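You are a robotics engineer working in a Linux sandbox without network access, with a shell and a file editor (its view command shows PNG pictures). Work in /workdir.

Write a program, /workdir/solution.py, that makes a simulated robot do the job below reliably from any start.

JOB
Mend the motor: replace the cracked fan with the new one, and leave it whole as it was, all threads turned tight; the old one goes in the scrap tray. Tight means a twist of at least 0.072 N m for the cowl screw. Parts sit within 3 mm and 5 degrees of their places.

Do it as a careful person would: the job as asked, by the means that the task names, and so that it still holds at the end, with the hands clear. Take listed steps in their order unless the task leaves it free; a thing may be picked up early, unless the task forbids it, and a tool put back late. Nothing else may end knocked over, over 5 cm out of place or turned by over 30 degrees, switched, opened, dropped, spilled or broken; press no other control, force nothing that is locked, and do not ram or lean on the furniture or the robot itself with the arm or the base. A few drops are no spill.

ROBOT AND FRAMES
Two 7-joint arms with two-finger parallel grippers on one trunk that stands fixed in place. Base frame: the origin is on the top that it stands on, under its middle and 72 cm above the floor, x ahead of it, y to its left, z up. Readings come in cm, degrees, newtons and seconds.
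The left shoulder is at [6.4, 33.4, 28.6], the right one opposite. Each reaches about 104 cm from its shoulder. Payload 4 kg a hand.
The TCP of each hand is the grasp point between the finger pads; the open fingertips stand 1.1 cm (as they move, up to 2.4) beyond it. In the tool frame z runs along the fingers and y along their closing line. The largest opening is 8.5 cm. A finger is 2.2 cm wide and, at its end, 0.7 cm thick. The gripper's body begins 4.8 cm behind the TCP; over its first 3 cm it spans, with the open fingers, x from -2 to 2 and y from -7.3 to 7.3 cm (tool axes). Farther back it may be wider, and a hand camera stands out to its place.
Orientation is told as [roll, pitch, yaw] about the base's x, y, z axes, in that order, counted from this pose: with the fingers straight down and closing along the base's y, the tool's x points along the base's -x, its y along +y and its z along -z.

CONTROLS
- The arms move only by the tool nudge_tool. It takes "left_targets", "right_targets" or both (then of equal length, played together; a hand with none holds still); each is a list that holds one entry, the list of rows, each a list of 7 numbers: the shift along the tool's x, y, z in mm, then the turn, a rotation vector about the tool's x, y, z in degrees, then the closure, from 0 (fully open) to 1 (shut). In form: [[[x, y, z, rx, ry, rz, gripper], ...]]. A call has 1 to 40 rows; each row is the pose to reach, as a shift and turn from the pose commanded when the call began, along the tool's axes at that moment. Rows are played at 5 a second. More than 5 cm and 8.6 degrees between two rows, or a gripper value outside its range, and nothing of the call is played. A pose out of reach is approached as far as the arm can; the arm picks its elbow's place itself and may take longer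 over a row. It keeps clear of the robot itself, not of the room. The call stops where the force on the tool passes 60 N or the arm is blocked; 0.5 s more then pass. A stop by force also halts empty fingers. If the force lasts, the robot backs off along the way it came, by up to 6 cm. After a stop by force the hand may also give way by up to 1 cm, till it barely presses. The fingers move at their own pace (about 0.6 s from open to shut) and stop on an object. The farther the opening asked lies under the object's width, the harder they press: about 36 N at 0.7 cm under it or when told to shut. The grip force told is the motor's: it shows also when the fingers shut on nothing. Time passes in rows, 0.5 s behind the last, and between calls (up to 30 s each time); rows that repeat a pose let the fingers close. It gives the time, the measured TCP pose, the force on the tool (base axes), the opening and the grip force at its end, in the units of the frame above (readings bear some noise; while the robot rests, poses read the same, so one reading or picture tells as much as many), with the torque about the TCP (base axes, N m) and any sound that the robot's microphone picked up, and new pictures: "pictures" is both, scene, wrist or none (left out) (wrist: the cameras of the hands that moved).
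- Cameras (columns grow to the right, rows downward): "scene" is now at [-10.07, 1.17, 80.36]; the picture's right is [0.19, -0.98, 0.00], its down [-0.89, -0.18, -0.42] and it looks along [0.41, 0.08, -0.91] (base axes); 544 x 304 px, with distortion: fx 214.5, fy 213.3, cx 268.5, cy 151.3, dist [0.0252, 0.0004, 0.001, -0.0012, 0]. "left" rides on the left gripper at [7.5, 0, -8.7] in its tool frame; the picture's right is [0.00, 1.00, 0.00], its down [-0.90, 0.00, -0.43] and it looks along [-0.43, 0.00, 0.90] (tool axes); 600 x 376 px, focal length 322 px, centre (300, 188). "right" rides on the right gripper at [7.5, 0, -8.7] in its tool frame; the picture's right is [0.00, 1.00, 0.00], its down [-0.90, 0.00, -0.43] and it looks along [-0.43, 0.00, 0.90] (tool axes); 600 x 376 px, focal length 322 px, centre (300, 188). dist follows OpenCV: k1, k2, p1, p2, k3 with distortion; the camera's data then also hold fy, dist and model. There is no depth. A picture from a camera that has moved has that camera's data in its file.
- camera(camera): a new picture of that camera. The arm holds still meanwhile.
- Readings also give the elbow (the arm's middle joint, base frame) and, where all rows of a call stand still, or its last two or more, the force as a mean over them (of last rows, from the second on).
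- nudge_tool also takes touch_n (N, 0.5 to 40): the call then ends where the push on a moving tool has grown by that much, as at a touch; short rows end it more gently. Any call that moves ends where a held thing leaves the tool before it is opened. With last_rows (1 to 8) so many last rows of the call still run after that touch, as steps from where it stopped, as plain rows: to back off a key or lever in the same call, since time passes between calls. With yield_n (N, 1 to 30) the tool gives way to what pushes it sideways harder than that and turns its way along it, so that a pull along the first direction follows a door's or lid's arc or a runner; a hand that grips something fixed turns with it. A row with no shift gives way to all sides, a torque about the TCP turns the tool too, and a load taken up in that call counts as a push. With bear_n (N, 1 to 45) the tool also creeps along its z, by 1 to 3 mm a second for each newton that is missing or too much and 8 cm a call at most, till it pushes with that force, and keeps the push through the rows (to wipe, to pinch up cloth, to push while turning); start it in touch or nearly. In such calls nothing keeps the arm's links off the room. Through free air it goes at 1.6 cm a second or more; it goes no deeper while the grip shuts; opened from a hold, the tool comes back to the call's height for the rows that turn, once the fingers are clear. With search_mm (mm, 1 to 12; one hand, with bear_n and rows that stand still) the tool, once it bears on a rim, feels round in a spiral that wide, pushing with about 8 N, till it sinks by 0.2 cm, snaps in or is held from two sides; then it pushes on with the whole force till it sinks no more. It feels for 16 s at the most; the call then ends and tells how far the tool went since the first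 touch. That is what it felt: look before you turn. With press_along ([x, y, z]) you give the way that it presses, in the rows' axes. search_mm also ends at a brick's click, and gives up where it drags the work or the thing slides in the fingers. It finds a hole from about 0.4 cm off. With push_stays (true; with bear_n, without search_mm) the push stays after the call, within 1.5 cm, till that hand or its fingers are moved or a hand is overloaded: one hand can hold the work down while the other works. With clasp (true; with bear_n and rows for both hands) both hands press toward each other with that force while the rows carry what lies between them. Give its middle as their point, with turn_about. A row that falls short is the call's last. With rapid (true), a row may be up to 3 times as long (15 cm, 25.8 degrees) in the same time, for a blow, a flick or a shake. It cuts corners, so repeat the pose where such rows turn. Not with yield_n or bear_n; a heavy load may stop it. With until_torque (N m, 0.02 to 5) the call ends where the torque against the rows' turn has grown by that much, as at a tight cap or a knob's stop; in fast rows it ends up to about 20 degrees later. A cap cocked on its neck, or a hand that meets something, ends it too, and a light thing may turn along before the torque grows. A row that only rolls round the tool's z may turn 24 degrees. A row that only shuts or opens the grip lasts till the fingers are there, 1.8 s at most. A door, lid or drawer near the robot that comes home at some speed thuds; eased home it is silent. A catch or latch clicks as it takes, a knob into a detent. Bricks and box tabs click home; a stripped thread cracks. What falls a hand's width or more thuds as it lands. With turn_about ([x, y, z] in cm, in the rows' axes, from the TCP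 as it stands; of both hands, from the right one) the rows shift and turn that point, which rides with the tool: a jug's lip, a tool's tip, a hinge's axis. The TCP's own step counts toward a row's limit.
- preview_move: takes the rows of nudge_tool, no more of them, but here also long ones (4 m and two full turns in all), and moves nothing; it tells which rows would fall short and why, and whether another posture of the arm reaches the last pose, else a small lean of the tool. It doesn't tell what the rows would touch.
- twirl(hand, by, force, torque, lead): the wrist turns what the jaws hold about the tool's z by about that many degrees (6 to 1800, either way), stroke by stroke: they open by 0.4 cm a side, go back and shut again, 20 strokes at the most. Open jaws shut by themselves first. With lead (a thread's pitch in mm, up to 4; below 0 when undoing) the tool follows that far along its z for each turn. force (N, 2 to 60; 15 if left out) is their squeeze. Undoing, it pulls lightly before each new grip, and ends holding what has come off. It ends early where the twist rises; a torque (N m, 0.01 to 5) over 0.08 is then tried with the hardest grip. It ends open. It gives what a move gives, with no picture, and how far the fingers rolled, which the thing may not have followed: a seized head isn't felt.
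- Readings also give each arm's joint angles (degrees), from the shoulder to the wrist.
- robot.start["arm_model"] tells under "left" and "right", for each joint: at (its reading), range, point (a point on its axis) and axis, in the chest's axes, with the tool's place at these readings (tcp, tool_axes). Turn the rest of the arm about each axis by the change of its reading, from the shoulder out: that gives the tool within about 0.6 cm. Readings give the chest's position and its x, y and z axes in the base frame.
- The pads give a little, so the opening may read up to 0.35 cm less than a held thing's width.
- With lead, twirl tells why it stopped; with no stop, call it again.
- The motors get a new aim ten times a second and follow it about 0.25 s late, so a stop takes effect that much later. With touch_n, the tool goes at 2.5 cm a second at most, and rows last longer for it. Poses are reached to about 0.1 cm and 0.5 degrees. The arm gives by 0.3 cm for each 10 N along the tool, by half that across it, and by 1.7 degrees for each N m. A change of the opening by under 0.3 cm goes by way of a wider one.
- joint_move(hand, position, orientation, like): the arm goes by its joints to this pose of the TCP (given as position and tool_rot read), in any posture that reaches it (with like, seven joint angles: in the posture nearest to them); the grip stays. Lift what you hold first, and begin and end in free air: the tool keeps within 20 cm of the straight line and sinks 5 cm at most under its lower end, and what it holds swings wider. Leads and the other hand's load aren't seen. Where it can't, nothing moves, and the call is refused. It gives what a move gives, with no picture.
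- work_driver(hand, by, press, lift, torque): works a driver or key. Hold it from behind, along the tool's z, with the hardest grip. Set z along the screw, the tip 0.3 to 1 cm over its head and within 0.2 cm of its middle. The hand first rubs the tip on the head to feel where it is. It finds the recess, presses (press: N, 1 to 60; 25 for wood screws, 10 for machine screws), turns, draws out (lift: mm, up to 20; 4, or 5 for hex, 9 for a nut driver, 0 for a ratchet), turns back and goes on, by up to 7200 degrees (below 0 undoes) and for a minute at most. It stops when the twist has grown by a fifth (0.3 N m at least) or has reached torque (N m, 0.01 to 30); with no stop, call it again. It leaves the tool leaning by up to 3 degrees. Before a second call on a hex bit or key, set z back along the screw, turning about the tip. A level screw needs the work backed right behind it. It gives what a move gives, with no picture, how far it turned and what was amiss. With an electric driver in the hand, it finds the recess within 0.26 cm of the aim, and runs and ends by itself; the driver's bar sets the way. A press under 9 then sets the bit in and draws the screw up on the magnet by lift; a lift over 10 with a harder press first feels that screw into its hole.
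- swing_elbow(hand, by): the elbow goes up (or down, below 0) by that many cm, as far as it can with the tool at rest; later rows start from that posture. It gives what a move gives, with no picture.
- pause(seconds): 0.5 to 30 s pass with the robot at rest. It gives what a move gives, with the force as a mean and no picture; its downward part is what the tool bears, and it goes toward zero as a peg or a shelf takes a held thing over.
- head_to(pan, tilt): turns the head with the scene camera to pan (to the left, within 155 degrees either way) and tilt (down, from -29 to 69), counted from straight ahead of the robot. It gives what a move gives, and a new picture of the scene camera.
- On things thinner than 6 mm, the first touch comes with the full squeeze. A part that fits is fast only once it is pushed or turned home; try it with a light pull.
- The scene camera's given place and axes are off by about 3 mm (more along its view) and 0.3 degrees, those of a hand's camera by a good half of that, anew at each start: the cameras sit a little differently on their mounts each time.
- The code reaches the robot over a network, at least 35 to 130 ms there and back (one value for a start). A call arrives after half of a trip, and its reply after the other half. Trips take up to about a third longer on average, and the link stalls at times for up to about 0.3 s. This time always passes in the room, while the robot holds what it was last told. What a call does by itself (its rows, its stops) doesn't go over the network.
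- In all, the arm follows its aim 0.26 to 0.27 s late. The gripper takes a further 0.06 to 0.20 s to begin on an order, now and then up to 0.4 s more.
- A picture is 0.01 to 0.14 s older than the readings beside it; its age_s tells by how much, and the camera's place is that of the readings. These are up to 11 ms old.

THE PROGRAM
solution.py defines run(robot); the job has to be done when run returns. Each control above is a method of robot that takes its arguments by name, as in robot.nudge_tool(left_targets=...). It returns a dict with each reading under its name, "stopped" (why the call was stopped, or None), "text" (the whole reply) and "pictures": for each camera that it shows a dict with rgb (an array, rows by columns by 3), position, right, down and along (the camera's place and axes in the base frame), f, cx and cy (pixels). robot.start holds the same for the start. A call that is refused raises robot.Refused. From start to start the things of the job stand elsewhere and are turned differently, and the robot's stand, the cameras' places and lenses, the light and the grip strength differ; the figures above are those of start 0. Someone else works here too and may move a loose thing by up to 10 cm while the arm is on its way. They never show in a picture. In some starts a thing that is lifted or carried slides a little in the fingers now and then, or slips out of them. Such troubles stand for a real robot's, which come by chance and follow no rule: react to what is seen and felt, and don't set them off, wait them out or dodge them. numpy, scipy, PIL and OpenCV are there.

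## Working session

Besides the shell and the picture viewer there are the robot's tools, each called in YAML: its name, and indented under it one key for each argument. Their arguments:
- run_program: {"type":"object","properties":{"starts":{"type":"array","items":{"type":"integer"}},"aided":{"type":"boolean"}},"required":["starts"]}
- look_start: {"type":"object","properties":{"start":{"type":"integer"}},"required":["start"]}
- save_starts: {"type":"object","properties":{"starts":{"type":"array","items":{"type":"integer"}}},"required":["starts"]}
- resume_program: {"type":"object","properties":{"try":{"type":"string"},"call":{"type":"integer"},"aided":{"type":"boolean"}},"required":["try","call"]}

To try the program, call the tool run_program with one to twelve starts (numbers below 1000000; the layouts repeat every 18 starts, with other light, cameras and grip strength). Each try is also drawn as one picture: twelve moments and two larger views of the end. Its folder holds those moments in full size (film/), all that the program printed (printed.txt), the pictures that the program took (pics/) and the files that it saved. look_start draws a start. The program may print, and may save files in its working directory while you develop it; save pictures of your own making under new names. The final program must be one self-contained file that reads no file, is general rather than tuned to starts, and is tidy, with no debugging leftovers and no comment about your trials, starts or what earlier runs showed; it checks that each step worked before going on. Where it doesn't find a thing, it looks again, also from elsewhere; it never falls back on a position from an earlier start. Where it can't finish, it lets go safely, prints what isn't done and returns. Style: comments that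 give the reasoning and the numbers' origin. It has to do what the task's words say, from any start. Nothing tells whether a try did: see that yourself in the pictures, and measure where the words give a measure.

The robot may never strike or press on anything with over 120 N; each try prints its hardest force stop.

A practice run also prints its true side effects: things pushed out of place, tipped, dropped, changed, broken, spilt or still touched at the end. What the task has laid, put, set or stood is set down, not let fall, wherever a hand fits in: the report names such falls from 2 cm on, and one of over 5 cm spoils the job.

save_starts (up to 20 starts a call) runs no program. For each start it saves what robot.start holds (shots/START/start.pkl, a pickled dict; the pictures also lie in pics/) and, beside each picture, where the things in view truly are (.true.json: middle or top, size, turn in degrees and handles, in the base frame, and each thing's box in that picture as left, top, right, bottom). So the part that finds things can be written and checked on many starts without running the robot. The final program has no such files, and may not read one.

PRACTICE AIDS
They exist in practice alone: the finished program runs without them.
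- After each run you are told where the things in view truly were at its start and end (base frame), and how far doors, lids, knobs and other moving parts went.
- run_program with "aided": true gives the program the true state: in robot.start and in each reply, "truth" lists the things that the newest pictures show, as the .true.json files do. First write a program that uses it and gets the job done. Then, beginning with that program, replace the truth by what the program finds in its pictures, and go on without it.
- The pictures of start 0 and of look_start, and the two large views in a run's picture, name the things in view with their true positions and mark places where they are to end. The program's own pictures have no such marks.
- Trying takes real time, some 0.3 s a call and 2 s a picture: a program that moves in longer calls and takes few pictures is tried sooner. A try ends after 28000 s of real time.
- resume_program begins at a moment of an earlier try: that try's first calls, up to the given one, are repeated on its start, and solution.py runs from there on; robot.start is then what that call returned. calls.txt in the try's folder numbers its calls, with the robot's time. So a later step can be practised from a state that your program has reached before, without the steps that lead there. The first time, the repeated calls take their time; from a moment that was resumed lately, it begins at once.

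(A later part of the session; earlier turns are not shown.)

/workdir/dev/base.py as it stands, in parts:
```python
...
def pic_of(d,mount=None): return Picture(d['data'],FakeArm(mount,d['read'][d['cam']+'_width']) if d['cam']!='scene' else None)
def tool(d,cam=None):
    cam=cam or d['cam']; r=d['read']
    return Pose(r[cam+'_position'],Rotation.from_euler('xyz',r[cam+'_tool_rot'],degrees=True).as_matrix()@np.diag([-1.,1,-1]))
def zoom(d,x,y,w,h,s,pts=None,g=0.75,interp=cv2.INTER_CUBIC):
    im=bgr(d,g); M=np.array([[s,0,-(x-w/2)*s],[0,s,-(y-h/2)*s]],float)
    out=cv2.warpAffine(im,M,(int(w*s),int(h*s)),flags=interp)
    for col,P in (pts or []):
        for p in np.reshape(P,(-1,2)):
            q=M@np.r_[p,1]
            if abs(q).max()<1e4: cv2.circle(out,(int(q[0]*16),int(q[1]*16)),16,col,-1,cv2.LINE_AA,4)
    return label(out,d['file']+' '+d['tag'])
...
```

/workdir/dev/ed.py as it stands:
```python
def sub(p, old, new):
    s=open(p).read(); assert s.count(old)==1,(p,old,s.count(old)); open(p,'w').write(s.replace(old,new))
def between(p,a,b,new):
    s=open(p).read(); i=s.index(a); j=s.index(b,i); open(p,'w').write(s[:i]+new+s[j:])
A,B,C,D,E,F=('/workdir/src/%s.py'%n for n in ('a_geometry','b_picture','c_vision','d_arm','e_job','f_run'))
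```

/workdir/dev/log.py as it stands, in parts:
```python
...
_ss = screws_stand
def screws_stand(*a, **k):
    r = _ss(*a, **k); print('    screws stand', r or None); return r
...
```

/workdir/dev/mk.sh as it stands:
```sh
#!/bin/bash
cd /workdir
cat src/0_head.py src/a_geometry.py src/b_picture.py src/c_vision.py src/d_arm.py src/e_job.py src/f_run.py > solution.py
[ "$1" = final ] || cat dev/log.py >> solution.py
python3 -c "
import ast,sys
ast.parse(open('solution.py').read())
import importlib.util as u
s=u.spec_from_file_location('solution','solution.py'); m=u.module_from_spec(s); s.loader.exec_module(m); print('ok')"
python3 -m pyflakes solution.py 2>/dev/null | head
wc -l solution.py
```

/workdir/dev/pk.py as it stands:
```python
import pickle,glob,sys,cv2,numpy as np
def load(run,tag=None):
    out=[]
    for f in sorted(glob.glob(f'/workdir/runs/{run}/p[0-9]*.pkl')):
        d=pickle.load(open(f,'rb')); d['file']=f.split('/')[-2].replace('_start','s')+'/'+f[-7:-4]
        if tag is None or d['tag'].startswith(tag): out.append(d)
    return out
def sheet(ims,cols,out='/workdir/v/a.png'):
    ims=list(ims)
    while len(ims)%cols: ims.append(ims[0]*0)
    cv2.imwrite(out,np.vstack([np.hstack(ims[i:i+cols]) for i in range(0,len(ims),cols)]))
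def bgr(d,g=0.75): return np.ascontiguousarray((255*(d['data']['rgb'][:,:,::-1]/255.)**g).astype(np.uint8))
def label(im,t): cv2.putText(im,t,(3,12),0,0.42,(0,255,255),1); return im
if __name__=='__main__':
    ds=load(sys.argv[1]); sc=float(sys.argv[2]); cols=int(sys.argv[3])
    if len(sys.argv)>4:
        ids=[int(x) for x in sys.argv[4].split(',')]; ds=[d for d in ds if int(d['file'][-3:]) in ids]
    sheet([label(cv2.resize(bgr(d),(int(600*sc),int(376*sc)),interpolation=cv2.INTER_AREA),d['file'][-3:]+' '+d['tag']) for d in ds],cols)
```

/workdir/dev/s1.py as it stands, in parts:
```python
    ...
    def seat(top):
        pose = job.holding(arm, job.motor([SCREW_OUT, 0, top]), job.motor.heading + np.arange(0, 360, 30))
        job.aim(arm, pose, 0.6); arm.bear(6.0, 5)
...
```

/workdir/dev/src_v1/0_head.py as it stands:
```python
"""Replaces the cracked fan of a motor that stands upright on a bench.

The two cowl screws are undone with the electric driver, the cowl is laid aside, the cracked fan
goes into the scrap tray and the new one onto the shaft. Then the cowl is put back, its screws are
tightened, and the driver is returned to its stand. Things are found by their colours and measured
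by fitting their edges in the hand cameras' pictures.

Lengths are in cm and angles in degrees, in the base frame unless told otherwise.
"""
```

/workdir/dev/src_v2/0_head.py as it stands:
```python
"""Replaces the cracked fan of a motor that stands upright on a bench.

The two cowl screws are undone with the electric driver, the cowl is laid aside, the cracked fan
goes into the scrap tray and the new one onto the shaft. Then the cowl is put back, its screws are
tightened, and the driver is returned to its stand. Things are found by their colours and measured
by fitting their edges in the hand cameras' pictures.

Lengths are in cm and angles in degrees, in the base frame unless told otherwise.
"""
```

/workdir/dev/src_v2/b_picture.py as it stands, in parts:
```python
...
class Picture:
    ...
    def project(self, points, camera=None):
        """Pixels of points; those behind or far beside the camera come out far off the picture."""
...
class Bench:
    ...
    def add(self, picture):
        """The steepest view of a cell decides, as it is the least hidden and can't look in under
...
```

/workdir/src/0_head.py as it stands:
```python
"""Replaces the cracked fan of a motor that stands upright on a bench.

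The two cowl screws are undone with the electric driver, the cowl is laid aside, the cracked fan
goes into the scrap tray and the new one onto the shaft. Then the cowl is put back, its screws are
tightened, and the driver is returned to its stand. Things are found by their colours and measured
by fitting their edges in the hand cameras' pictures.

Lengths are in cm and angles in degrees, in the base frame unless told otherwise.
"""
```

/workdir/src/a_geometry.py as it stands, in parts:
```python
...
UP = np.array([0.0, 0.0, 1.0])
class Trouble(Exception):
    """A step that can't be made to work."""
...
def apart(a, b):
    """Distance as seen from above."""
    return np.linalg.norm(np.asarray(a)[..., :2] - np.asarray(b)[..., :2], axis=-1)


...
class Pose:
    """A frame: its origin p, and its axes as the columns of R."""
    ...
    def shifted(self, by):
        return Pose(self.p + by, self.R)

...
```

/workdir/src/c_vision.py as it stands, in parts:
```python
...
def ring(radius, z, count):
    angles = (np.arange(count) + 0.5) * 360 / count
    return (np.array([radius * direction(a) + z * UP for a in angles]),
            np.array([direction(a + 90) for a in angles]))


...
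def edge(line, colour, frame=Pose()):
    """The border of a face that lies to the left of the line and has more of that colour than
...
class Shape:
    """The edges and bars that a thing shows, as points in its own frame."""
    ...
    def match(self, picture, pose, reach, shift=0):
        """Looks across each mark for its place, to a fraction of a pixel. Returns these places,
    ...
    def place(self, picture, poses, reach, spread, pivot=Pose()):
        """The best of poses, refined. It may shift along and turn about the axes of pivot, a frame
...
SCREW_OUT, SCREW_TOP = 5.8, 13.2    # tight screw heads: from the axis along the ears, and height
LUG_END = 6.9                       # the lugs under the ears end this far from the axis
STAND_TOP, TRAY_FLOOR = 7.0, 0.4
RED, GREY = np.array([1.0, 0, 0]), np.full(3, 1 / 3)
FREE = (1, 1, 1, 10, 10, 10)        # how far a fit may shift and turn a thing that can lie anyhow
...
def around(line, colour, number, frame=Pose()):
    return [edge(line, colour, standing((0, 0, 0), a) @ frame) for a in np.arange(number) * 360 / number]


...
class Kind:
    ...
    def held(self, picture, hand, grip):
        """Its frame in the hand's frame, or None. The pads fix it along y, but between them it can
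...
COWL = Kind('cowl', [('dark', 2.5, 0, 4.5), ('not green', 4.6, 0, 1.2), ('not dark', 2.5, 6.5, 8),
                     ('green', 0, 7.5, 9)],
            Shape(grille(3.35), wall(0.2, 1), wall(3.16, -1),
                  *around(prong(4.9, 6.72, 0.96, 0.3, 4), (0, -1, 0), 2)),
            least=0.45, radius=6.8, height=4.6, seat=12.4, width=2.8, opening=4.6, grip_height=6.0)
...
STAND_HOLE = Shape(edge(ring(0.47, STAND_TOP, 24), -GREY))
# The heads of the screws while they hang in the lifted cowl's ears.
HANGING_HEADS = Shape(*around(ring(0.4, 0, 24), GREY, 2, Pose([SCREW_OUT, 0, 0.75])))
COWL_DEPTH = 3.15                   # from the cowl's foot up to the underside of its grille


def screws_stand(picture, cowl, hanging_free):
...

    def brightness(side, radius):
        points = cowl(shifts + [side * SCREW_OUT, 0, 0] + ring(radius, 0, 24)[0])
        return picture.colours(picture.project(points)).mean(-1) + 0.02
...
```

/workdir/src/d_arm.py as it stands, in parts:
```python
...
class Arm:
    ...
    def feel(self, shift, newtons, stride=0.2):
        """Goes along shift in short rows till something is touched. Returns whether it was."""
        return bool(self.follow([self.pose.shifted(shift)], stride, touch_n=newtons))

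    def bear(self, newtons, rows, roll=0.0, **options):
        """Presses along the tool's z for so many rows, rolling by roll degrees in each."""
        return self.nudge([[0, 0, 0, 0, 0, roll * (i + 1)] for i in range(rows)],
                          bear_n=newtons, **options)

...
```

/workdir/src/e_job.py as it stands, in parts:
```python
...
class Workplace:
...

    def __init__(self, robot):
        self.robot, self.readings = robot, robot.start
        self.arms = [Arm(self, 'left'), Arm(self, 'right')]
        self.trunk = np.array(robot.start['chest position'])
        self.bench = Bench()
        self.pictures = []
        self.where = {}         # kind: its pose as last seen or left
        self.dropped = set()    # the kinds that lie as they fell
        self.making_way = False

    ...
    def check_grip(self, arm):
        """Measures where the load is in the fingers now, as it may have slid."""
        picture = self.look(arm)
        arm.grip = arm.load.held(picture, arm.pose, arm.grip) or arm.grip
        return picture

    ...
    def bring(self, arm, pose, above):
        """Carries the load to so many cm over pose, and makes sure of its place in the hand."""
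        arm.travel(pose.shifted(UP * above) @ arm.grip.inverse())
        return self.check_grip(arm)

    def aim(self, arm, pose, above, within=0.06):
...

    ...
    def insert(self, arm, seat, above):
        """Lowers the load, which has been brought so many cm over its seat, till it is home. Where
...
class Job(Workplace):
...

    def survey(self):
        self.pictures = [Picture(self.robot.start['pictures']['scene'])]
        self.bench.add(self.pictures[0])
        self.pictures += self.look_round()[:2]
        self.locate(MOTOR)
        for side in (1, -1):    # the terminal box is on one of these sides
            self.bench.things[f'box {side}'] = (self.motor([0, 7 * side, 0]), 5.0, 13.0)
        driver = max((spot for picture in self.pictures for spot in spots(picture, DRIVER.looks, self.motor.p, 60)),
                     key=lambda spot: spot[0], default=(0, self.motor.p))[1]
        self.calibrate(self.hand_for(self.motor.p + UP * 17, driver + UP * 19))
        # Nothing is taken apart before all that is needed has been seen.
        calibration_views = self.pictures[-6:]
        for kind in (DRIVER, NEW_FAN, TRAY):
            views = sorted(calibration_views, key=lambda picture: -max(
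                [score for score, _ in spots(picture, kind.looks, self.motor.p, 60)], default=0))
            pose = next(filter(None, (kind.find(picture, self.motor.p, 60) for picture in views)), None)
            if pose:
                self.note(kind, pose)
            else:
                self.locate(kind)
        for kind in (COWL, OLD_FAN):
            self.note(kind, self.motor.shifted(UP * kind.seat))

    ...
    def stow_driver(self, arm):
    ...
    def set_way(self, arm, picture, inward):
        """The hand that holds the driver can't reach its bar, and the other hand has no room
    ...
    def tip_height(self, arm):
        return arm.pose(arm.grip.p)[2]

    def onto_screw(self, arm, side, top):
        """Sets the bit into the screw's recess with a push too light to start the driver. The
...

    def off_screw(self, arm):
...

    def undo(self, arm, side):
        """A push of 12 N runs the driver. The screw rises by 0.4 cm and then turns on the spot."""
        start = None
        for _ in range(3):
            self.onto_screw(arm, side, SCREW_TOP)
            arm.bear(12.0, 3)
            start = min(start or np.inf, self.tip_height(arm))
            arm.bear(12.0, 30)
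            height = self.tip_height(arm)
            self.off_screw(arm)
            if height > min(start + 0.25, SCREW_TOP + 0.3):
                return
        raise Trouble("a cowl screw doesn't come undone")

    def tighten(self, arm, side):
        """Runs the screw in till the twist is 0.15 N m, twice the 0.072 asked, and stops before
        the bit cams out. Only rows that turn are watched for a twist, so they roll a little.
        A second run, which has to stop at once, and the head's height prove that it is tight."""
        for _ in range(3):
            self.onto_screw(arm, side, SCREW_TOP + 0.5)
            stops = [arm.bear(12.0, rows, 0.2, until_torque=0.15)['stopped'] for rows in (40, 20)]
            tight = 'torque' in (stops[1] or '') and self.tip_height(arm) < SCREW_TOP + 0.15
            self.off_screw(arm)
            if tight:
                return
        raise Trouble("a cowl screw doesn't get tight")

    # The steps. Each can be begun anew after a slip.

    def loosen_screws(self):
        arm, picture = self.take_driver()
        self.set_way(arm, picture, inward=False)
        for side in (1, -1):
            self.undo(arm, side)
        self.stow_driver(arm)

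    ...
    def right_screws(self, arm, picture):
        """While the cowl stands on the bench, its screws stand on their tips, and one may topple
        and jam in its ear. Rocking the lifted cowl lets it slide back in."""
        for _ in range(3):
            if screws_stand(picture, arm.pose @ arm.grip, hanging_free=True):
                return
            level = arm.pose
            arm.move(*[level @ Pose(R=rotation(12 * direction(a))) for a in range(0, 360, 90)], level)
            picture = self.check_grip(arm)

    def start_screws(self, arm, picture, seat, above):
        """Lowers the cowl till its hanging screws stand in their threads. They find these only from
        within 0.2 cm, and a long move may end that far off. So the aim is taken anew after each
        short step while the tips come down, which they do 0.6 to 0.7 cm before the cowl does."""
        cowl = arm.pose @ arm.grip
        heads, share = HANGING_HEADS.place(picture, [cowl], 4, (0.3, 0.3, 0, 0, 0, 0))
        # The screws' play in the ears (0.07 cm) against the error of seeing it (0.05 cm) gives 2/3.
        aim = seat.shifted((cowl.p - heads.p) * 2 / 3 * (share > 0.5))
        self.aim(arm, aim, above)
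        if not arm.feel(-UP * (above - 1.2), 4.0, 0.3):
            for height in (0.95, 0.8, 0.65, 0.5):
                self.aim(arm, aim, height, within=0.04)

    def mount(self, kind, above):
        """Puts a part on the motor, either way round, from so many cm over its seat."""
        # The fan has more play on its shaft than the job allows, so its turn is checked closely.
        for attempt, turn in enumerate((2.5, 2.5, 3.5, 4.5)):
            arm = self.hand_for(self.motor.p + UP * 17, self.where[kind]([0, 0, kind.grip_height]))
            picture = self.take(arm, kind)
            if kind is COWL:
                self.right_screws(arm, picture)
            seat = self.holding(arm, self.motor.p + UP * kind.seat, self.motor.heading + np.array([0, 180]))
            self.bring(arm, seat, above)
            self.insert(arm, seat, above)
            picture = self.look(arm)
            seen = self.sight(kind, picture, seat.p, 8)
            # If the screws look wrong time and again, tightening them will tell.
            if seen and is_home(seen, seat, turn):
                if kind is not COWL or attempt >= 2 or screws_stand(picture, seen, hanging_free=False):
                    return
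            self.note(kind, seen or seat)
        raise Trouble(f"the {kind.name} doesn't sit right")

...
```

```bash
cd /workdir/dev; cat base.py; cat > t24.py <<'EOF'
from base import *
ims=[]
H=Shape(edge(ring(0.4,0,24),GREY))
for d in load(sys.argv[1])[1:int(sys.argv[2])]:
    pic=pic_of(d,d['mount']); m=Pose(*d['where']['motor'])
    g=COWL.held(pic,tool(d),Pose(*d['grip'])); c=tool(d)@g
    hj,sj=HANGING_HEADS.place(pic,[c],4,(0.3,0.3,0,0,0,0))
    T=[np.array(t['centre']) for t in d['truth'] if t['name']=='cowl screw']
    out=[]
    for s in (1,-1):
        nom=c@Pose([s*5.8,0,.75]); p,sh=H.place(pic,[nom],4,(0.3,0.3,0,0,0,0))
        t=min(T,key=lambda t:apart(t,nom.p)); px=pic.project(nom.p)
        out.append('%s %.2f true %s'%((p.p-nom.p)[:2],sh,(t-nom.p)[:2]))
        ims.append(zoom(d,px[0],px[1],40,40,4.5,[((0,0,255),px),((0,255,0),pic.project(p.p))]))
    print(d['file'][-3:],'joint',(hj.p-c.p)[:2],'%.2f'%sj,*out,sep=' | ')
sheet(ims,8)
EOF
python3 t24.py 041_start26 17
```

```text
import sys,os,pickle,glob
sys.path.insert(0,'/workdir/dev')
from pk import *
for f in ('a_geometry','b_picture','c_vision'):
    p=f'/workdir/src/{f}.py'
    if os.path.exists(p): exec(compile(open(p).read(),p,'exec'))
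np.set_printoptions(precision=3,suppress=True,linewidth=200)
RUNS=['019_start7','019_start14','019_start11']+['020_start%d'%i for i in (1,2,3,4,7,8,10,11,12)]
class FakeArm:
    def __init__(s,mount=None,width=8.5): s.mount=np.zeros(6) if mount is None else mount; s.width=width
    def read(s,k): return s.width
def pic_of(d,mount=None): return Picture(d['data'],FakeArm(mount,d['read'][d['cam']+'_width']) if d['cam']!='scene' else None)
def tool(d,cam=None):
    cam=cam or d['cam']; r=d['read']
    return Pose(r[cam+'_position'],Rotation.from_euler('xyz',r[cam+'_tool_rot'],degrees=True).as_matrix()@np.diag([-1.,1,-1]))
def zoom(d,x,y,w,h,s,pts=None,g=0.75,interp=cv2.INTER_CUBIC):
    im=bgr(d,g); M=np.array([[s,0,-(x-w/2)*s],[0,s,-(y-h/2)*s]],float)
    out=cv2.warpAffine(im,M,(int(w*s),int(h*s)),flags=interp)
    for col,P in (pts or []):
        for p in np.reshape(P,(-1,2)):
            q=M@np.r_[p,1]
            if abs(q).max()<1e4: cv2.circle(out,(int(q[0]*16),int(q[1]*16)),16,col,-1,cv2.LINE_AA,4)
    return label(out,d['file']+' '+d['tag'])
def sample_(img,px):
    sh=px.shape[:-1]; m=px.reshape(-1,1,2).astype(np.float32)
    out=np.concatenate([cv2.remap(img,m[i:i+30000],None,cv2.INTER_LINEAR,borderMode=cv2.BORDER_REPLICATE) for i in range(0,len(m),30000)])
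    return out.reshape(sh+img.shape[2:])
CAL=pickle.load(open('/workdir/dev/cal.pkl','rb'))
def rect(pic,pose,z,half,n=600,plane='z'):
    a=np.linspace(-half,half,n); X,Y=np.meshgrid(a,-a)
    P=np.stack([X,Y,0*X+z],-1) if plane=='z' else np.stack([0*X+z[0],X,Y+z[1]],-1)
    return sample_(pic.rgb,pic.project(pose(P)))
def show(im,half,t='',g=0.6):
    im=np.ascontiguousarray((255*(np.clip(im,0,255)[:,:,::-1]/255)**g).astype(np.uint8)); n=len(im)
    for k in range(-int(half),int(half)+1):
        c=int(round((k+half)/(2*half)*(n-1))); cv2.line(im,(c,n//2-4),(c,n//2+4),(0,0,255),1); cv2.line(im,(n//2-4,c),(n//2+4,c),(0,0,255),1)
    return label(im,t)
102 | joint | [-0.154 -0.028] | 0.65 | [-0.125 -0.002] 0.70 true [-0.206  0.025] | [-0.187 -0.033] 0.80 true [-0.205  0.026]
103 | joint | [-0.079 -0.12 ] | 0.56 | [-0.032 -0.112] 0.71 true [-0.115 -0.184] | [-0.118 -0.124] 0.85 true [-0.082 -0.116]
104 | joint | [-0.028 -0.214] | 0.54 | [ 0.034 -0.123] 0.54 true [-0.006 -0.161] | [-0.03  -0.223] 0.91 true [-0.019 -0.244]
105 | joint | [ 0.06 -0.05] | 0.54 | [ 0.181 -0.065] 0.42 true [ 0.083 -0.049] | [ 0.03 -0.06] 0.91 true [ 0.051 -0.013]
106 | joint | [ 0.039 -0.099] | 0.77 | [ 0.037 -0.064] 0.67 true [-0.018 -0.085] | [ 0.038 -0.109] 0.85 true [ 0.048 -0.046]
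107 | joint | [ 0.    -0.228] | 0.45 | [ 0.098 -0.231] 0.62 true [ 0.004 -0.228] | [-0.024 -0.227] 0.95 true [ 0.011 -0.23 ]
108 | joint | [0.054 0.238] | 0.23 | [0.278 0.307] 0.50 true [0.185 0.13 ] | [0.385 0.041] 0.88 true [0.236 0.08 ]
109 | joint | [ 0.221 -0.046] | 0.31 | [ 0.231 -0.089] 0.54 true [ 0.161 -0.06 ] | [ 0.038 -0.049] 0.85 true [ 0.089 -0.089]
110 | joint | [ 0.215 -0.076] | 0.41 | [ 0.212 -0.103] 0.65 true [ 0.156 -0.149] | [-0.015 -0.071] 0.85 true [ 0.027 -0.115]
111 | joint | [0.012 0.004] | 0.53 | [0.116 0.026] 0.75 true [-0.008 -0.006] | [-0.019 -0.003] 0.80 true [-0.011 -0.002]
112 | joint | [-0.154 -0.089] | 0.63 | [ 0.    -0.089] 0.70 true [-0.05  -0.057] | [-0.166 -0.088] 0.80 true [-0.154 -0.049]
113 | joint | [-0.177 -0.071] | 0.75 | [-0.048 -0.055] 0.65 true [-0.153 -0.088] | [-0.188 -0.071] 0.75 true [-0.155 -0.082]
114 | joint | [-0.004 -0.232] | 0.57 | [ 0.077 -0.234] 0.75 true [ 0.005 -0.209] | [-0.033 -0.236] 0.80 true [-0.003 -0.197]
115 | joint | [ 0.07  -0.169] | 0.61 | [ 0.193 -0.18 ] 0.70 true [ 0.062 -0.215] | [ 0.051 -0.162] 0.81 true [ 0.055 -0.205]
116 | joint | [ 0.085 -0.146] | 0.61 | [ 0.185 -0.129] 0.70 true [ 0.071 -0.074] | [ 0.072 -0.152] 0.90 true [ 0.082 -0.186]
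117 | joint | [-0.034 -0.069] | 0.56 | [ 0.033 -0.046] 0.70 true [ 0.008 -0.102] | [-0.064 -0.078] 0.80 true [-0.002 -0.087]
```

View /workdir/v/a.png

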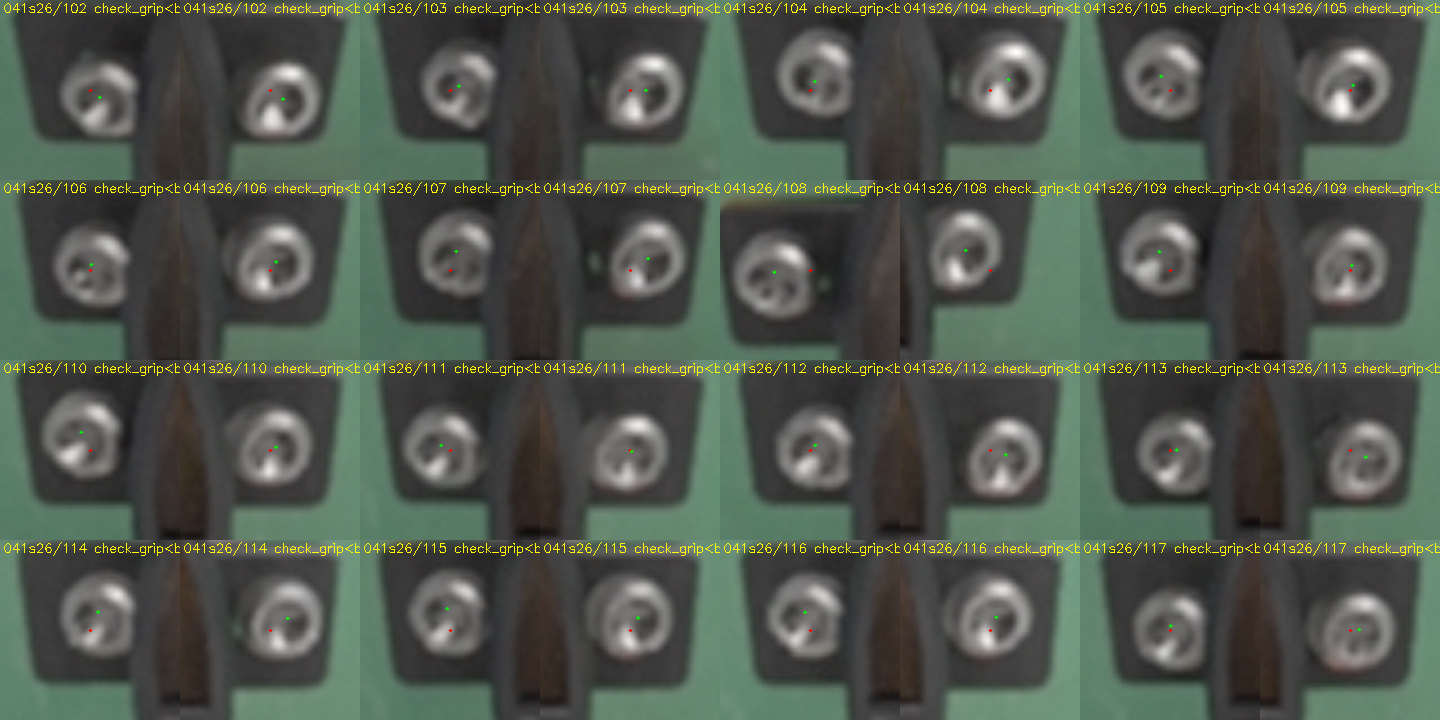

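```bash
cd /workdir; python3 - <<'EOF'
import glob,re,numpy as np
np.set_printoptions(precision=2,suppress=True,linewidth=200)
U=[];T=[];F=[];UE=[]
for f in sorted(glob.glob('runs/02[4-9]_start*/log.txt')+glob.glob('runs/031_start*/log.txt')):
    step=''
    for l in open(f):
        if l.startswith('=='): step=l[3:].strip()
        m=re.match(r'    bear (\S+) x(\d+) tip \[(.*?)\]',l)
        if m:
            z=float(m.group(3).split()[2])
            if m.group(1)=='6.0' and step=='loosen_screws': U.append(z)
            if m.group(1)=='6.0' and step=='tighten_screws': T.append(z)
            if m.group(2)=='20' and step=='tighten_screws': F.append(z)
            if m.group(2)=='30': UE.append(z)
for n,a in (('tight contact',U),('undone',UE),('loose contact',T),('final',F)): print(n,np.sort(a))
EOF
```

```text
tight contact [12.99 13.   13.01 13.01 13.01 13.01 13.02 13.03 13.04 13.04 13.04 13.04 13.04 13.05 13.06 13.06 13.06 13.06 13.07 13.07 13.07 13.08 13.09 13.09 13.09 13.09 13.1  13.12 13.12 13.12 13.12 13.12 13.13
 13.13 13.13 13.13 13.13 13.13 13.14 13.14 13.14 13.14 13.15 13.15 13.15 13.15 13.15 13.15 13.15 13.16 13.16 13.16 13.17 13.17 13.17 13.18 13.18 13.18 13.19 13.19 13.2  13.2  13.2  13.2  13.21 13.21
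 13.21 13.22 13.25 13.26 13.27 13.37]
undone [13.44 13.45 13.48 13.48 13.48 13.49 13.5  13.5  13.5  13.5  13.5  13.5  13.51 13.51 13.51 13.51 13.53 13.53 13.53 13.53 13.53 13.53 13.53 13.54 13.54 13.54 13.54 13.54 13.55 13.55 13.55 13.56 13.56
 13.56 13.57 13.57 13.57 13.57 13.57 13.58 13.58 13.58 13.58 13.58 13.59 13.59 13.59 13.59 13.6  13.6  13.6  13.6  13.6  13.6  13.6  13.6  13.6  13.6  13.61 13.61 13.61 13.62 13.62 13.62 13.62 13.62
 13.63 13.65 13.65 13.68 13.75 13.84]
loose contact [13.03 13.07 13.1  13.11 13.21 13.25 13.44 13.5  13.52 13.56 13.56 13.56 13.57 13.57 13.59 13.6  13.6  13.6  13.6  13.6  13.6  13.6  13.61 13.61 13.61 13.61 13.61 13.62 13.62 13.62 13.62 13.62 13.63
 13.63 13.63 13.63 13.63 13.63 13.63 13.64 13.64 13.64 13.64 13.64 13.64 13.65 13.65 13.66 13.66 13.66 13.67 13.67 13.67 13.67 13.68 13.68 13.68 13.68 13.68 13.69 13.69 13.69 13.7  13.7  13.7  13.7
 13.7  13.71 13.82]
final [11.93 12.   12.   12.22 12.22 12.23 12.98 12.99 13.04 13.05 13.05 13.05 13.05 13.05 13.05 13.05 13.06 13.06 13.06 13.07 13.07 13.07 13.07 13.08 13.08 13.08 13.08 13.08 13.08 13.09 13.09 13.09 13.09
 13.09 13.1  13.1  13.1  13.12 13.12 13.12 13.12 13.12 13.12 13.13 13.13 13.13 13.13 13.13 13.14 13.15 13.15 13.15 13.15 13.15 13.15 13.16 13.16 13.16 13.16 13.16 13.17 13.17 13.17 13.18 13.18 13.18
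 13.19 13.2  13.21]
```

```bash
cd /workdir; cat > dev/p.py <<'EOF'
from ed import *
sub(C, '''# The heads of the screws while they hang in the lifted cowl's ears.
HANGING_HEADS = Shape(*around(ring(0.4, 0, 24), GREY, 2, Pose([SCREW_OUT, 0, 0.75])))
COWL_DEPTH = 3.15                   # from the cowl's foot up to the underside of its grille
''', '''SCREW_HEAD = Shape(edge(ring(0.4, 0, 24), GREY))
''')
sub(C, '''STAND_TOP, TRAY_FLOOR = 7.0, 0.4
''', '''HEAD_HANGING, HEAD_STANDING = 0.75, 1.3     # over the cowl's foot: a loose screw in the air, on its thread
COWL_DEPTH = 3.15                   # from the cowl's foot up to the underside of its grille
STAND_TOP, TRAY_FLOOR = 7.0, 0.4
''')
between(C, "def screws_stand(", "    def brightness(side, radius):", '''def screws_offset(picture, cowl):
    """By how much the hanging screws are off the middle of the ears' holes, on average."""
    middles = [cowl @ Pose([side * SCREW_OUT, 0, HEAD_HANGING]) for side in (1, -1)]
    fits = [SCREW_HEAD.place(picture, [middle], 4, (0.3, 0.3, 0, 0, 0, 0)) for middle in middles]
    return np.mean([(head.p - middle.p) * (share > 0.4) for middle, (head, share) in zip(middles, fits)], 0)


def screws_stand(picture, cowl, hanging_free):
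    """Whether both loose screws are upright in the cowl's ears. Their heads (0.45 cm in radius)
    are then brighter than the ear all round, within the 0.2 cm that the holes give them: 1.7 times
    or more when they hang, 1.6 times on the thread. A screw that leans shows under 1.35."""
    steps = np.arange(-0.2, 0.21, 0.05)
    top = HEAD_HANGING if hanging_free else HEAD_STANDING
    shifts = np.stack(np.meshgrid(steps, steps, [top]), -1).reshape(-1, 1, 3)

''')
between(E, "    def start_screws(", "    def mount(", '''    def start_screws(self, arm, picture, seat, above):
        """Lowers the cowl till its hanging screws stand in their threads, and returns how high
        over its seat it is then. They find the threads only from within 0.2 cm. They may hang that
        far off in the ears, and a long move may end that far off too. So the screws are aimed, not
        the cowl, and anew after each short step while they touch down, 0.65 cm before the cowl."""
        goal = seat.shifted(-screws_offset(picture, arm.pose @ arm.grip))
        self.aim(arm, goal, above)
        if arm.feel(-UP * (above - 1.2), 4.0, 0.3):
            return above
        for above in (0.95, 0.8, 0.65, 0.5):
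            self.aim(arm, goal, above, within=0.04)
        return above

''')
sub(E, '''            self.bring(arm, seat, above)
            self.insert(arm, seat, above)
''', '''            picture = self.bring(arm, seat, above)
            self.insert(arm, seat, self.start_screws(arm, picture, seat, above) if kind is COWL else above)
''')
between(E, "    def tighten(self", "    # The steps.", '''    def tighten(self, arm, side):
        """Runs the screw in till the twist is 0.15 N m, twice the 0.072 asked, and stops before
        the bit cams out. Only rows that turn are watched for a twist, so they roll a little.
        A second run, which has to stop at once, and the head's height prove that it is tight.
        Returns False if there is no screw."""
        for _ in range(3):
            self.onto_screw(arm, side, SCREW_TOP + 0.5)
            # A loose screw stands 0.4 cm proud. In an empty hole the running bit would jam.
            if side in self.loose and self.tip_height(arm) < SCREW_TOP + 0.15:
                self.off_screw(arm)
                return False
            self.loose.discard(side)
            stops = [arm.bear(12.0, rows, 0.2, until_torque=0.15)['stopped'] for rows in (40, 20)]
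            tight = 'torque' in (stops[1] or '') and -0.5 < self.tip_height(arm) - SCREW_TOP < 0.15
            self.off_screw(arm)
            if tight:
                return True
        raise Trouble("a cowl screw doesn't get tight")

''')
sub(E, '''            if height > min(start + 0.25, SCREW_TOP + 0.3):
                return
''', '''            if height > min(start + 0.25, SCREW_TOP + 0.3):
                return self.loose.add(side)
''')
sub(E, '''        for side in (1, -1):
            self.tighten(arm, side)
        self.set_way(arm, self.check_grip(arm), inward=False)      # as it was found
        self.stow_driver(arm)
''', '''        there = [self.tighten(arm, side) for side in (1, -1)]
        self.set_way(arm, self.check_grip(arm), inward=False)      # as it was found
        self.stow_driver(arm)
        if not all(there):
            raise Trouble('a cowl screw is missing')
''')
sub(E, '''    def survey(self):
''', '''    def __init__(self, robot):
        super().__init__(robot)
        self.stand = None       # the driver's pose in its stand
        self.loose = set()      # the sides (1 and -1 along the ears) whose screws are undone

    def survey(self):
''')
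sub(E, '''        """While the cowl stands on the bench, its screws stand on their tips, and one may topple
        and jam in its ear. Rocking the lifted cowl lets it slide back in."""''', '''        """If the cowl has stood on the bench, a screw may have toppled and jammed in its ear.
        Rocking the lifted cowl lets it slide back in."""''')
EOF
python3 dev/p.py && cat >> dev/log.py <<'EOF'
_so = screws_offset
def screws_offset(*a, **k):
    r = _so(*a, **k); print('    screws offset', r); return r
EOF
dev/mk.sh
```

```text
ok
1600 solution.py
```

run_program:
  starts: [55,56,57,58,59,60,61,62,63,64,65,66]

```text
start 55: the program ran to its end; ended at 429 s after 242 calls; force stops 0; side effects: none; picture: runs/042_start55/film.png
truly, at the start (base frame, cm): new fan middle [40.1, 57.3, 1.1], turned 104.0 degrees; fan cowl middle [26.2, 44.5, 14.7], turned -135.0 degrees; cracked fan middle [26.2, 44.5, 14.0], turned -135.0 degrees; scrap tray top [60.6, 42.3, 0.4], turned 131.0 degrees; leaflet middle [43.3, 2.2, 13.3], turned -146.0 degrees; electric cross screwdriver middle [12.1, 20.4, 15.9], turned -135.0 degrees; scrap tray middle [60.6, 42.3, 2.0], turned -139.0 degrees
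truly, at the end (base frame, cm): new fan middle [26.2, 44.5, 14.0], turned 45.0 degrees; fan cowl middle [26.1, 44.5, 14.7], turned -135.0 degrees; cowl screw middle [30.3, 48.6, 12.5], turned 34.0 degrees; cracked fan middle [60.2, 42.2, 1.5], turned -149.0 degrees; scrap tray top [60.6, 42.3, 0.4], turned 131.0 degrees; electric cross screwdriver middle [12.0, 20.6, 15.9], turned -135.0 degrees; leaflet middle [43.3, 2.2, 13.3], turned -146.0 degrees; scrap tray middle [60.6, 42.3, 2.0], turned -139.0 degrees
truly, parts that move: electric cross screwdriver shaft turns from 0 (shut) to 360 (open) degrees: -0 at the start, -0 to 8602 on the way, 3856.3 at the end; way bar (green end pushed in: it drives in; red: o slides from -5 (shut) to 5 (open) mm: -5 at the start, -5 to 5 on the way, -5 at the end
The motor is mended, and the cracked fan is in the scrap tray.

start 56: the program ran to its end; ended at 408 s after 218 calls; force stops 0; side effects: none; picture: runs/042_start56/film.png
truly, at the start (base frame, cm): new fan middle [29.5, 10.0, 1.1], turned 110.0 degrees; fan cowl middle [44.5, 19.1, 14.7], turned 45.0 degrees; cowl screw middle [40.4, 15.0, 12.5], turned 45.0 degrees; cowl screw middle [48.6, 23.2, 12.5], turned 45.0 degrees; cracked fan middle [44.5, 19.1, 14.0], turned 45.0 degrees; scrap tray top [11.9, 12.6, 0.4], turned -40.0 degrees; leaflet middle [30.4, 51.1, 13.3], turned 22.0 degrees; electric cross screwdriver middle [58.6, 43.2, 15.9], turned 45.0 degrees; way bar (green end pushed in: it drives in; red: o middle [58.3, 43.6, 10.8], slid to -0.5 (shut -0.5, open 0.5); scrap tray middle [11.9, 12.6, 2.0], turned 50.0 degrees; electric cross screwdriver shaft middle [58.7, 43.2, 5.5], turned to -0.0 degrees (shut 0.0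, open 360.0)
truly, at the end (base frame, cm): new fan middle [44.5, 19.1, 14.0], turned 45.0 degrees; fan cowl middle [44.5, 19.1, 14.7], turned 45.0 degrees; cowl screw middle [40.4, 15.0, 12.5], turned 25.0 degrees; cowl screw middle [48.6, 23.2, 12.5], turned 62.0 degrees; cracked fan middle [12.3, 13.4, 1.5], turned 75.0 degrees; scrap tray top [11.9, 12.6, 0.4], turned -40.0 degrees; electric cross screwdriver middle [58.5, 43.2, 15.9], turned 45.0 degrees; leaflet middle [30.4, 51.1, 13.3], turned 22.0 degrees; scrap tray middle [11.9, 12.6, 2.0], turned 50.0 degrees
truly, parts that move: way bar (green end pushed in: it drives in; red: o slides from -5 (shut) to 5 (open) mm: -5 at the start, -5 to 5 on the way, -5 at the end; electric cross screwdriver shaft turns from 0 (shut) to 360 (open) degrees: -0 at the start, -0 to 8663.5 on the way, 3840.8 at the end
The motor is mended, and the cracked fan is in the scrap tray.

start 57: the program ran to its end; ended at 408 s after 215 calls; force stops 0; side effects: none; picture: runs/042_start57/film.png
truly, at the start (base frame, cm): new fan middle [41.8, 64.3, 1.1], turned -39.0 degrees; fan cowl middle [26.2, 44.5, 14.7], turned -135.0 degrees; cowl screw middle [30.3, 48.6, 12.5], turned -135.0 degrees; cracked fan middle [26.2, 44.5, 14.0], turned -135.0 degrees; scrap tray top [52.0, 39.0, 0.4], turned 99.0 degrees; leaflet middle [33.5, -0.5, 13.3], turned -132.0 degrees; electric cross screwdriver middle [12.1, 20.4, 15.9], turned -135.0 degrees; scrap tray middle [52.0, 39.0, 2.0], turned -171.0 degrees
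truly, at the end (base frame, cm): new fan middle [26.2, 44.5, 14.0], turned 44.0 degrees; fan cowl middle [26.1, 44.6, 14.7], turned -135.0 degrees; cowl screw middle [30.3, 48.6, 12.5], turned -58.0 degrees; cracked fan middle [51.6, 39.1, 1.5], turned -150.0 degrees; scrap tray top [52.0, 39.0, 0.4], turned 99.0 degrees; leaflet middle [33.5, -0.5, 13.3], turned -132.0 degrees; electric cross screwdriver middle [12.2, 20.4, 15.9], turned -135.0 degrees; way bar (green end pushed in: it drives in; red: o middle [12.5, 20.1, 10.8], slid to -0.5 (shut -0.5, open 0.5); scrap tray middle [52.0, 39.0, 2.0], turned -171.0 degrees
truly, parts that move: electric cross screwdriver shaft turns from 0 (shut) to 360 (open) degrees: -0 at the start, -0 to 8823 on the way, 4063.1 at the end; way bar (green end pushed in: it drives in; red: o slides from -5 (shut) to 5 (open) mm: -5 at the start, -5 to 5 on the way, -5 at the end
The motor is mended, and the cracked fan is in the scrap tray.

start 58: the program ran to its end; ended at 453 s after 241 calls; force stops 0; side effects: none; picture: runs/042_start58/film.png
truly, at the start (base frame, cm): new fan middle [42.3, -13.2, 1.1], turned 28.0 degrees; fan cowl middle [23.3, 2.1, 14.7], turned 135.0 degrees; cracked fan middle [23.3, 2.1, 14.0], turned 135.0 degrees; scrap tray top [16.4, -22.9, 0.4], turned 48.0 degrees
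truly, at the end (base frame, cm): new fan middle [23.3, 2.2, 14.0], turned -45.0 degrees; fan cowl middle [23.3, 2.2, 14.7], turned 135.0 degrees; cowl screw middle [27.4, -2.0, 12.5], turned -93.0 degrees; cracked fan middle [16.4, -22.5, 1.5], turned 135.0 degrees; scrap tray top [16.4, -22.9, 0.4], turned 48.0 degrees; electric cross screwdriver middle [-0.5, 16.2, 15.9], turned 136.0 degrees; scrap tray middle [16.4, -22.9, 2.0], turned 138.0 degrees
truly, parts that move: electric cross screwdriver shaft turns from 0 (shut) to 360 (open) degrees: -0 at the start, -0 to 8655.9 on the way, 3820.1 at the end; way bar (green end pushed in: it drives in; red: o slides from -5 (shut) to 5 (open) mm: -5 at the start, -5 to 5 on the way, -5 at the end
The motor is mended, and the cracked fan is in the scrap tray.

start 59: the program ran to its end; ended at 431 s after 230 calls; force stops 0; side effects: none; picture: runs/042_start59/film.png
truly, at the start (base frame, cm): new fan middle [41.9, 52.1, 1.1], turned -25.0 degrees; fan cowl middle [26.2, 44.5, 14.7], turned -135.0 degrees; cowl screw middle [30.3, 48.6, 12.5], turned -135.0 degrees; cracked fan middle [26.2, 44.5, 14.0], turned -135.0 degrees; scrap tray top [56.0, 42.2, 0.4], turned 162.0 degrees; leaflet middle [42.0, 3.4, 13.3], turned -145.0 degrees; electric cross screwdriver middle [12.1, 20.4, 15.9], turned -135.0 degrees; scrap tray middle [56.0, 42.2, 2.0], turned -108.0 degrees
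truly, at the end (base frame, cm): new fan middle [26.2, 44.6, 14.0], turned 45.0 degrees; fan cowl middle [26.1, 44.5, 14.7], turned -135.0 degrees; cowl screw middle [30.3, 48.6, 12.5], turned -22.0 degrees; cracked fan middle [55.7, 42.2, 1.5], turned -150.0 degrees; scrap tray top [56.0, 42.2, 0.4], turned 162.0 degrees; leaflet middle [42.0, 3.4, 13.3], turned -145.0 degrees; electric cross screwdriver middle [12.2, 20.6, 15.9], turned -134.0 degrees; way bar (green end pushed in: it drives in; red: o middle [12.5, 20.2, 10.8], slid to -0.5 (shut -0.5, open 0.5); scrap tray middle [56.0, 42.2, 2.0], turned -108.0 degrees
truly, parts that move: electric cross screwdriver shaft turns from 0 (shut) to 360 (open) degrees: -0 at the start, -0 to 8534.5 on the way, 3731.7 at the end; way bar (green end pushed in: it drives in; red: o slides from -5 (shut) to 5 (open) mm: -5 at the start, -5 to 5 on the way, -5 at the end
The motor is mended, and the cracked fan is in the scrap tray.

start 60: the program ran to its end; ended at 460 s after 232 calls; force stops 0; side effects: none; picture: runs/042_start60/film.png
truly, at the start (base frame, cm): new fan middle [38.8, 56.8, 1.1], turned -25.0 degrees; fan cowl middle [26.2, 44.5, 14.7], turned -135.0 degrees; cracked fan middle [26.2, 44.5, 14.0], turned -135.0 degrees; scrap tray top [56.7, 45.2, 0.4], turned 148.0 degrees; scrap tray middle [56.7, 45.2, 2.0], turned -122.0 degrees; leaflet middle [38.8, 14.1, 13.3], turned -128.0 degrees; electric cross screwdriver middle [12.1, 20.4, 15.9], turned -135.0 degrees
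truly, at the end (base frame, cm): new fan middle [26.2, 44.6, 14.0], turned 45.0 degrees; fan cowl middle [26.1, 44.5, 14.7], turned -135.0 degrees; cowl screw middle [30.3, 48.6, 12.5], turned 38.0 degrees; cracked fan middle [56.2, 45.2, 1.5], turned -150.0 degrees; scrap tray top [56.7, 45.2, 0.4], turned 148.0 degrees; electric cross screwdriver middle [12.3, 20.5, 15.9], turned -135.0 degrees; leaflet middle [38.8, 14.1, 13.3], turned -128.0 degrees; scrap tray middle [56.7, 45.2, 2.0], turned -122.0 degrees
truly, parts that move: electric cross screwdriver shaft turns from 0 (shut) to 360 (open) degrees: -0 at the start, -0 to 8594.8 on the way, 3728.8 at the end; way bar (green end pushed in: it drives in; red: o slides from -5 (shut) to 5 (open) mm: -5 at the start, -5 to 5 on the way, -5 at the end
The motor is mended, and the cracked fan is in the scrap tray.

start 61: the program ran to its end; ended at 113 s after 44 calls; force stops 0; side effects: none; picture: runs/042_start61/film.png
truly, at the start (base frame, cm): new fan middle [25.0, -5.3, 1.1], turned 29.0 degrees; fan cowl middle [37.5, 12.0, 14.7], turned 45.0 degrees; cowl screw middle [33.4, 7.9, 12.5], turned 45.0 degrees; cowl screw middle [41.6, 16.1, 12.5], turned 45.0 degrees; cracked fan middle [37.5, 12.0, 14.0], turned 45.0 degrees; scrap tray top [17.9, 21.4, 0.4], turned -71.0 degrees; electric cross screwdriver middle [51.5, 36.2, 15.9], turned 45.0 degrees; way bar (green end pushed in: it drives in; red: o middle [51.2, 36.5, 10.8], slid to -0.5 (shut -0.5, open 0.5); leaflet middle [36.1, 53.7, 13.3], turned 49.0 degrees; scrap tray middle [17.9, 21.4, 2.0], turned 19.0 degrees
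truly, at the end (base frame, cm): new fan middle [25.0, -5.3, 1.1], turned 29.0 degrees; fan cowl middle [37.5, 12.0, 14.7], turned 45.0 degrees; cowl screw middle [33.4, 7.9, 12.5], turned 45.0 degrees; cowl screw middle [41.6, 16.1, 12.5], turned 45.0 degrees; cracked fan middle [37.5, 12.0, 14.0], turned 45.0 degrees; scrap tray top [17.9, 21.4, 0.4], turned -71.0 degrees; electric cross screwdriver middle [51.5, 36.2, 15.9], turned 45.0 degrees
truly, parts that move: way bar (green end pushed in: it drives in; red: o slides from -5 (shut) to 5 (open) mm: -5 at the start, -5 to -5 on the way, -5 at the end; electric cross screwdriver shaft turns from 0 (shut) to 360 (open) degrees: -0 at the start, -0 to -0 on the way, -0 at the end
Trying again, as the motor can't be measured.
Stopped: the motor can't be measured. Not done: find the motor, the driver, the new fan and the tray; undo the cowl screws; take the cowl off; put the cracked fan in the scrap tray; fit the new fan; p

start 62: the program ran to its end; ended at 423 s after 235 calls; force stops 0; side effects: none; picture: runs/042_start62/film.png
truly, at the start (base frame, cm): new fan middle [34.0, -2.7, 1.1], turned -106.0 degrees; fan cowl middle [44.5, 19.1, 14.7], turned 45.0 degrees; cowl screw middle [40.4, 15.0, 12.5], turned 45.0 degrees; cowl screw middle [48.6, 23.2, 12.5], turned 45.0 degrees; cracked fan middle [44.5, 19.1, 14.0], turned 45.0 degrees; scrap tray top [21.0, 23.5, 0.4], turned -60.0 degrees; electric cross screwdriver middle [58.6, 43.2, 15.9], turned 45.0 degrees; way bar (green end pushed in: it drives in; red: o middle [58.3, 43.5, 10.8], slid to -0.5 (shut -0.5, open 0.5); electric cross screwdriver shaft middle [58.7, 43.2, 5.5], turned to -0.0 degrees (shut 0.0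, open 360.0); leaflet middle [22.0, 57.2, 13.3], turned 46.0 degrees
truly, at the end (base frame, cm): new fan middle [44.6, 19.1, 14.0], turned -134.0 degrees; fan cowl middle [44.5, 19.0, 14.7], turned 45.0 degrees; cowl screw middle [40.4, 15.0, 12.5], turned -131.0 degrees; cowl screw middle [48.6, 23.2, 12.5], turned 138.0 degrees; cracked fan middle [21.9, 23.2, 1.5], turned 75.0 degrees; scrap tray top [21.0, 23.5, 0.4], turned -60.0 degrees; electric cross screwdriver middle [58.8, 43.2, 15.9], turned 45.0 degrees; scrap tray middle [21.0, 23.5, 2.0], turned 30.0 degrees
truly, parts that move: way bar (green end pushed in: it drives in; red: o slides from -5 (shut) to 5 (open) mm: -5 at the start, -5 to 5 on the way, -5 at the end; electric cross screwdriver shaft turns from 0 (shut) to 360 (open) degrees: -0 at the start, -0 to 8464.3 on the way, 3572.8 at the end
The motor is mended, and the cracked fan is in the scrap tray.

start 63: the program ran to its end; ended at 423 s after 224 calls; force stops 0; side effects: none; picture: runs/042_start63/film.png
truly, at the start (base frame, cm): new fan middle [33.2, 59.3, 1.1], turned 84.0 degrees; fan cowl middle [26.2, 44.5, 14.7], turned -135.0 degrees; cowl screw middle [30.3, 48.6, 12.5], turned -135.0 degrees; cracked fan middle [26.2, 44.5, 14.0], turned -135.0 degrees; scrap tray top [52.7, 35.4, 0.4], turned 134.0 degrees; leaflet middle [34.4, 3.1, 13.3], turned -149.0 degrees; electric cross screwdriver middle [12.1, 20.4, 15.9], turned -135.0 degrees; scrap tray middle [52.7, 35.4, 2.0], turned -136.0 degrees
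truly, at the end (base frame, cm): new fan middle [26.2, 44.5, 14.0], turned 45.0 degrees; fan cowl middle [26.1, 44.6, 14.7], turned -135.0 degrees; cowl screw middle [30.3, 48.6, 12.5], turned -174.0 degrees; cracked fan middle [52.3, 35.5, 1.5], turned -164.0 degrees; scrap tray top [52.7, 35.4, 0.4], turned 134.0 degrees; electric cross screwdriver middle [12.0, 20.7, 15.9], turned -135.0 degrees; leaflet middle [34.4, 3.1, 13.3], turned -149.0 degrees; scrap tray middle [52.7, 35.4, 2.0], turned -136.0 degrees
truly, parts that move: electric cross screwdriver shaft turns from 0 (shut) to 360 (open) degrees: -0 at the start, -0 to 8928.2 on the way, 4133.4 at the end; way bar (green end pushed in: it drives in; red: o slides from -5 (shut) to 5 (open) mm: -5 at the start, -5 to 5 on the way, -5 at the end
The motor is mended, and the cracked fan is in the scrap tray.

start 64: the program ran to its end; ended at 417 s after 206 calls; force stops 0; side effects: none; picture: runs/042_start64/film.png
truly, at the start (base frame, cm): new fan middle [35.7, -12.7, 1.1], turned 56.0 degrees; fan cowl middle [19.8, 5.7, 14.7], turned 135.0 degrees; cracked fan middle [19.8, 5.7, 14.0], turned 135.0 degrees; scrap tray top [28.6, -27.7, 0.4], turned 41.0 degrees; scrap tray middle [28.6, -27.7, 2.0], turned 131.0 degrees
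truly, at the end (base frame, cm): new fan middle [19.8, 5.6, 14.0], turned 135.0 degrees; fan cowl middle [19.9, 5.6, 14.7], turned 135.0 degrees; cowl screw middle [23.9, 1.6, 12.5], turned -128.0 degrees; cracked fan middle [28.6, -27.7, 1.5], turned 135.0 degrees; scrap tray top [28.6, -27.7, 0.4], turned 41.0 degrees; electric cross screwdriver middle [-4.5, 19.8, 15.9], turned 135.0 degrees; scrap tray middle [28.6, -27.7, 2.0], turned 131.0 degrees; yellow cowls bin middle [31.1, -70.7, 4.5], turned 137.0 degrees; leaflet middle [-18.1, -10.0, 13.3], turned 131.0 degrees
truly, parts that move: electric cross screwdriver shaft turns from 0 (shut) to 360 (open) degrees: -0 at the start, -0 to 8561.3 on the way, 3837.6 at the end; way bar (green end pushed in: it drives in; red: o slides from -5 (shut) to 5 (open) mm: -5 at the start, -5 to 5 on the way, -5 at the end
The motor is mended, and the cracked fan is in the scrap tray.

start 65: the program ran to its end; ended at 483 s after 249 calls; force stops 0; side effects: none; picture: runs/042_start65/film.png
truly, at the start (base frame, cm): new fan middle [28.8, -1.8, 1.1], turned -170.0 degrees; fan cowl middle [16.3, 9.2, 14.7], turned 135.0 degrees; cracked fan middle [16.3, 9.2, 14.0], turned 135.0 degrees; scrap tray top [18.8, -20.3, 0.4], turned 64.0 degrees; scrap tray middle [18.8, -20.3, 2.0], turned 154.0 degrees
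truly, at the end (base frame, cm): new fan middle [16.3, 9.2, 14.0], turned 135.0 degrees; fan cowl middle [16.3, 9.2, 14.7], turned 135.0 degrees; cowl screw middle [20.4, 5.1, 12.5], turned -115.0 degrees; cracked fan middle [18.7, -19.8, 1.5], turned 120.0 degrees; scrap tray top [18.8, -20.3, 0.4], turned 64.0 degrees; electric cross screwdriver middle [-7.5, 23.3, 15.9], turned 136.0 degrees; way bar (green end pushed in: it drives in; red: o middle [-8.0, 22.9, 10.9], slid to -0.5 (shut -0.5, open 0.5); scrap tray middle [18.8, -20.3, 2.0], turned 154.0 degrees; leaflet middle [-17.0, -7.3, 13.3], turned 139.0 degrees; yellow cowls bin middle [27.6, -67.2, 4.5], turned 137.0 degrees
truly, parts that move: way bar (green end pushed in: it drives in; red: o slides from -5 (shut) to 5 (open) mm: -5 at the start, -5 to 5 on the way, -5 at the end; electric cross screwdriver shaft turns from 0 (shut) to 360 (open) degrees: -0 at the start, -0 to 8341.6 on the way, 3536.2 at the end
The motor is mended, and the cracked fan is in the scrap tray.

start 66: the program ran to its end; ended at 433 s after 226 calls; force stops 0; side effects: none; picture: runs/042_start66/film.png
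truly, at the start (base frame, cm): new fan middle [24.0, -4.7, 1.1], turned 85.0 degrees; fan cowl middle [16.3, 9.2, 14.7], turned 135.0 degrees; cracked fan middle [16.3, 9.2, 14.0], turned 135.0 degrees; scrap tray top [33.1, -20.5, 0.4], turned 22.0 degrees; scrap tray middle [33.1, -20.5, 2.0], turned 112.0 degrees
truly, at the end (base frame, cm): new fan middle [16.2, 9.2, 14.0], turned 135.0 degrees; fan cowl middle [16.3, 9.2, 14.7], turned 135.0 degrees; cowl screw middle [20.4, 5.1, 12.5], turned 178.0 degrees; cowl screw middle [12.2, 13.3, 12.5], turned 54.0 degrees; cracked fan middle [32.9, -20.3, 1.5], turned 136.0 degrees; scrap tray top [33.1, -20.5, 0.4], turned 22.0 degrees; electric cross screwdriver middle [-7.8, 23.1, 15.9], turned 136.0 degrees; way bar (green end pushed in: it drives in; red: o middle [-8.1, 22.9, 10.8], slid to -0.5 (shut -0.5, open 0.5); yellow cowls bin middle [27.6, -67.2, 4.5], turned 137.0 degrees; scrap tray middle [33.1, -20.5, 2.0], turned 112.0 degrees
truly, parts that move: electric cross screwdriver shaft turns from 0 (shut) to 360 (open) degrees: -0 at the start, -0 to 8829.8 on the way, 3967.1 at the end; way bar (green end pushed in: it drives in; red: o slides from -5 (shut) to 5 (open) mm: -5 at the start, -5 to 5 on the way, -5 at the end
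The motor is mended, and the cracked fan is in the scrap tray.
```

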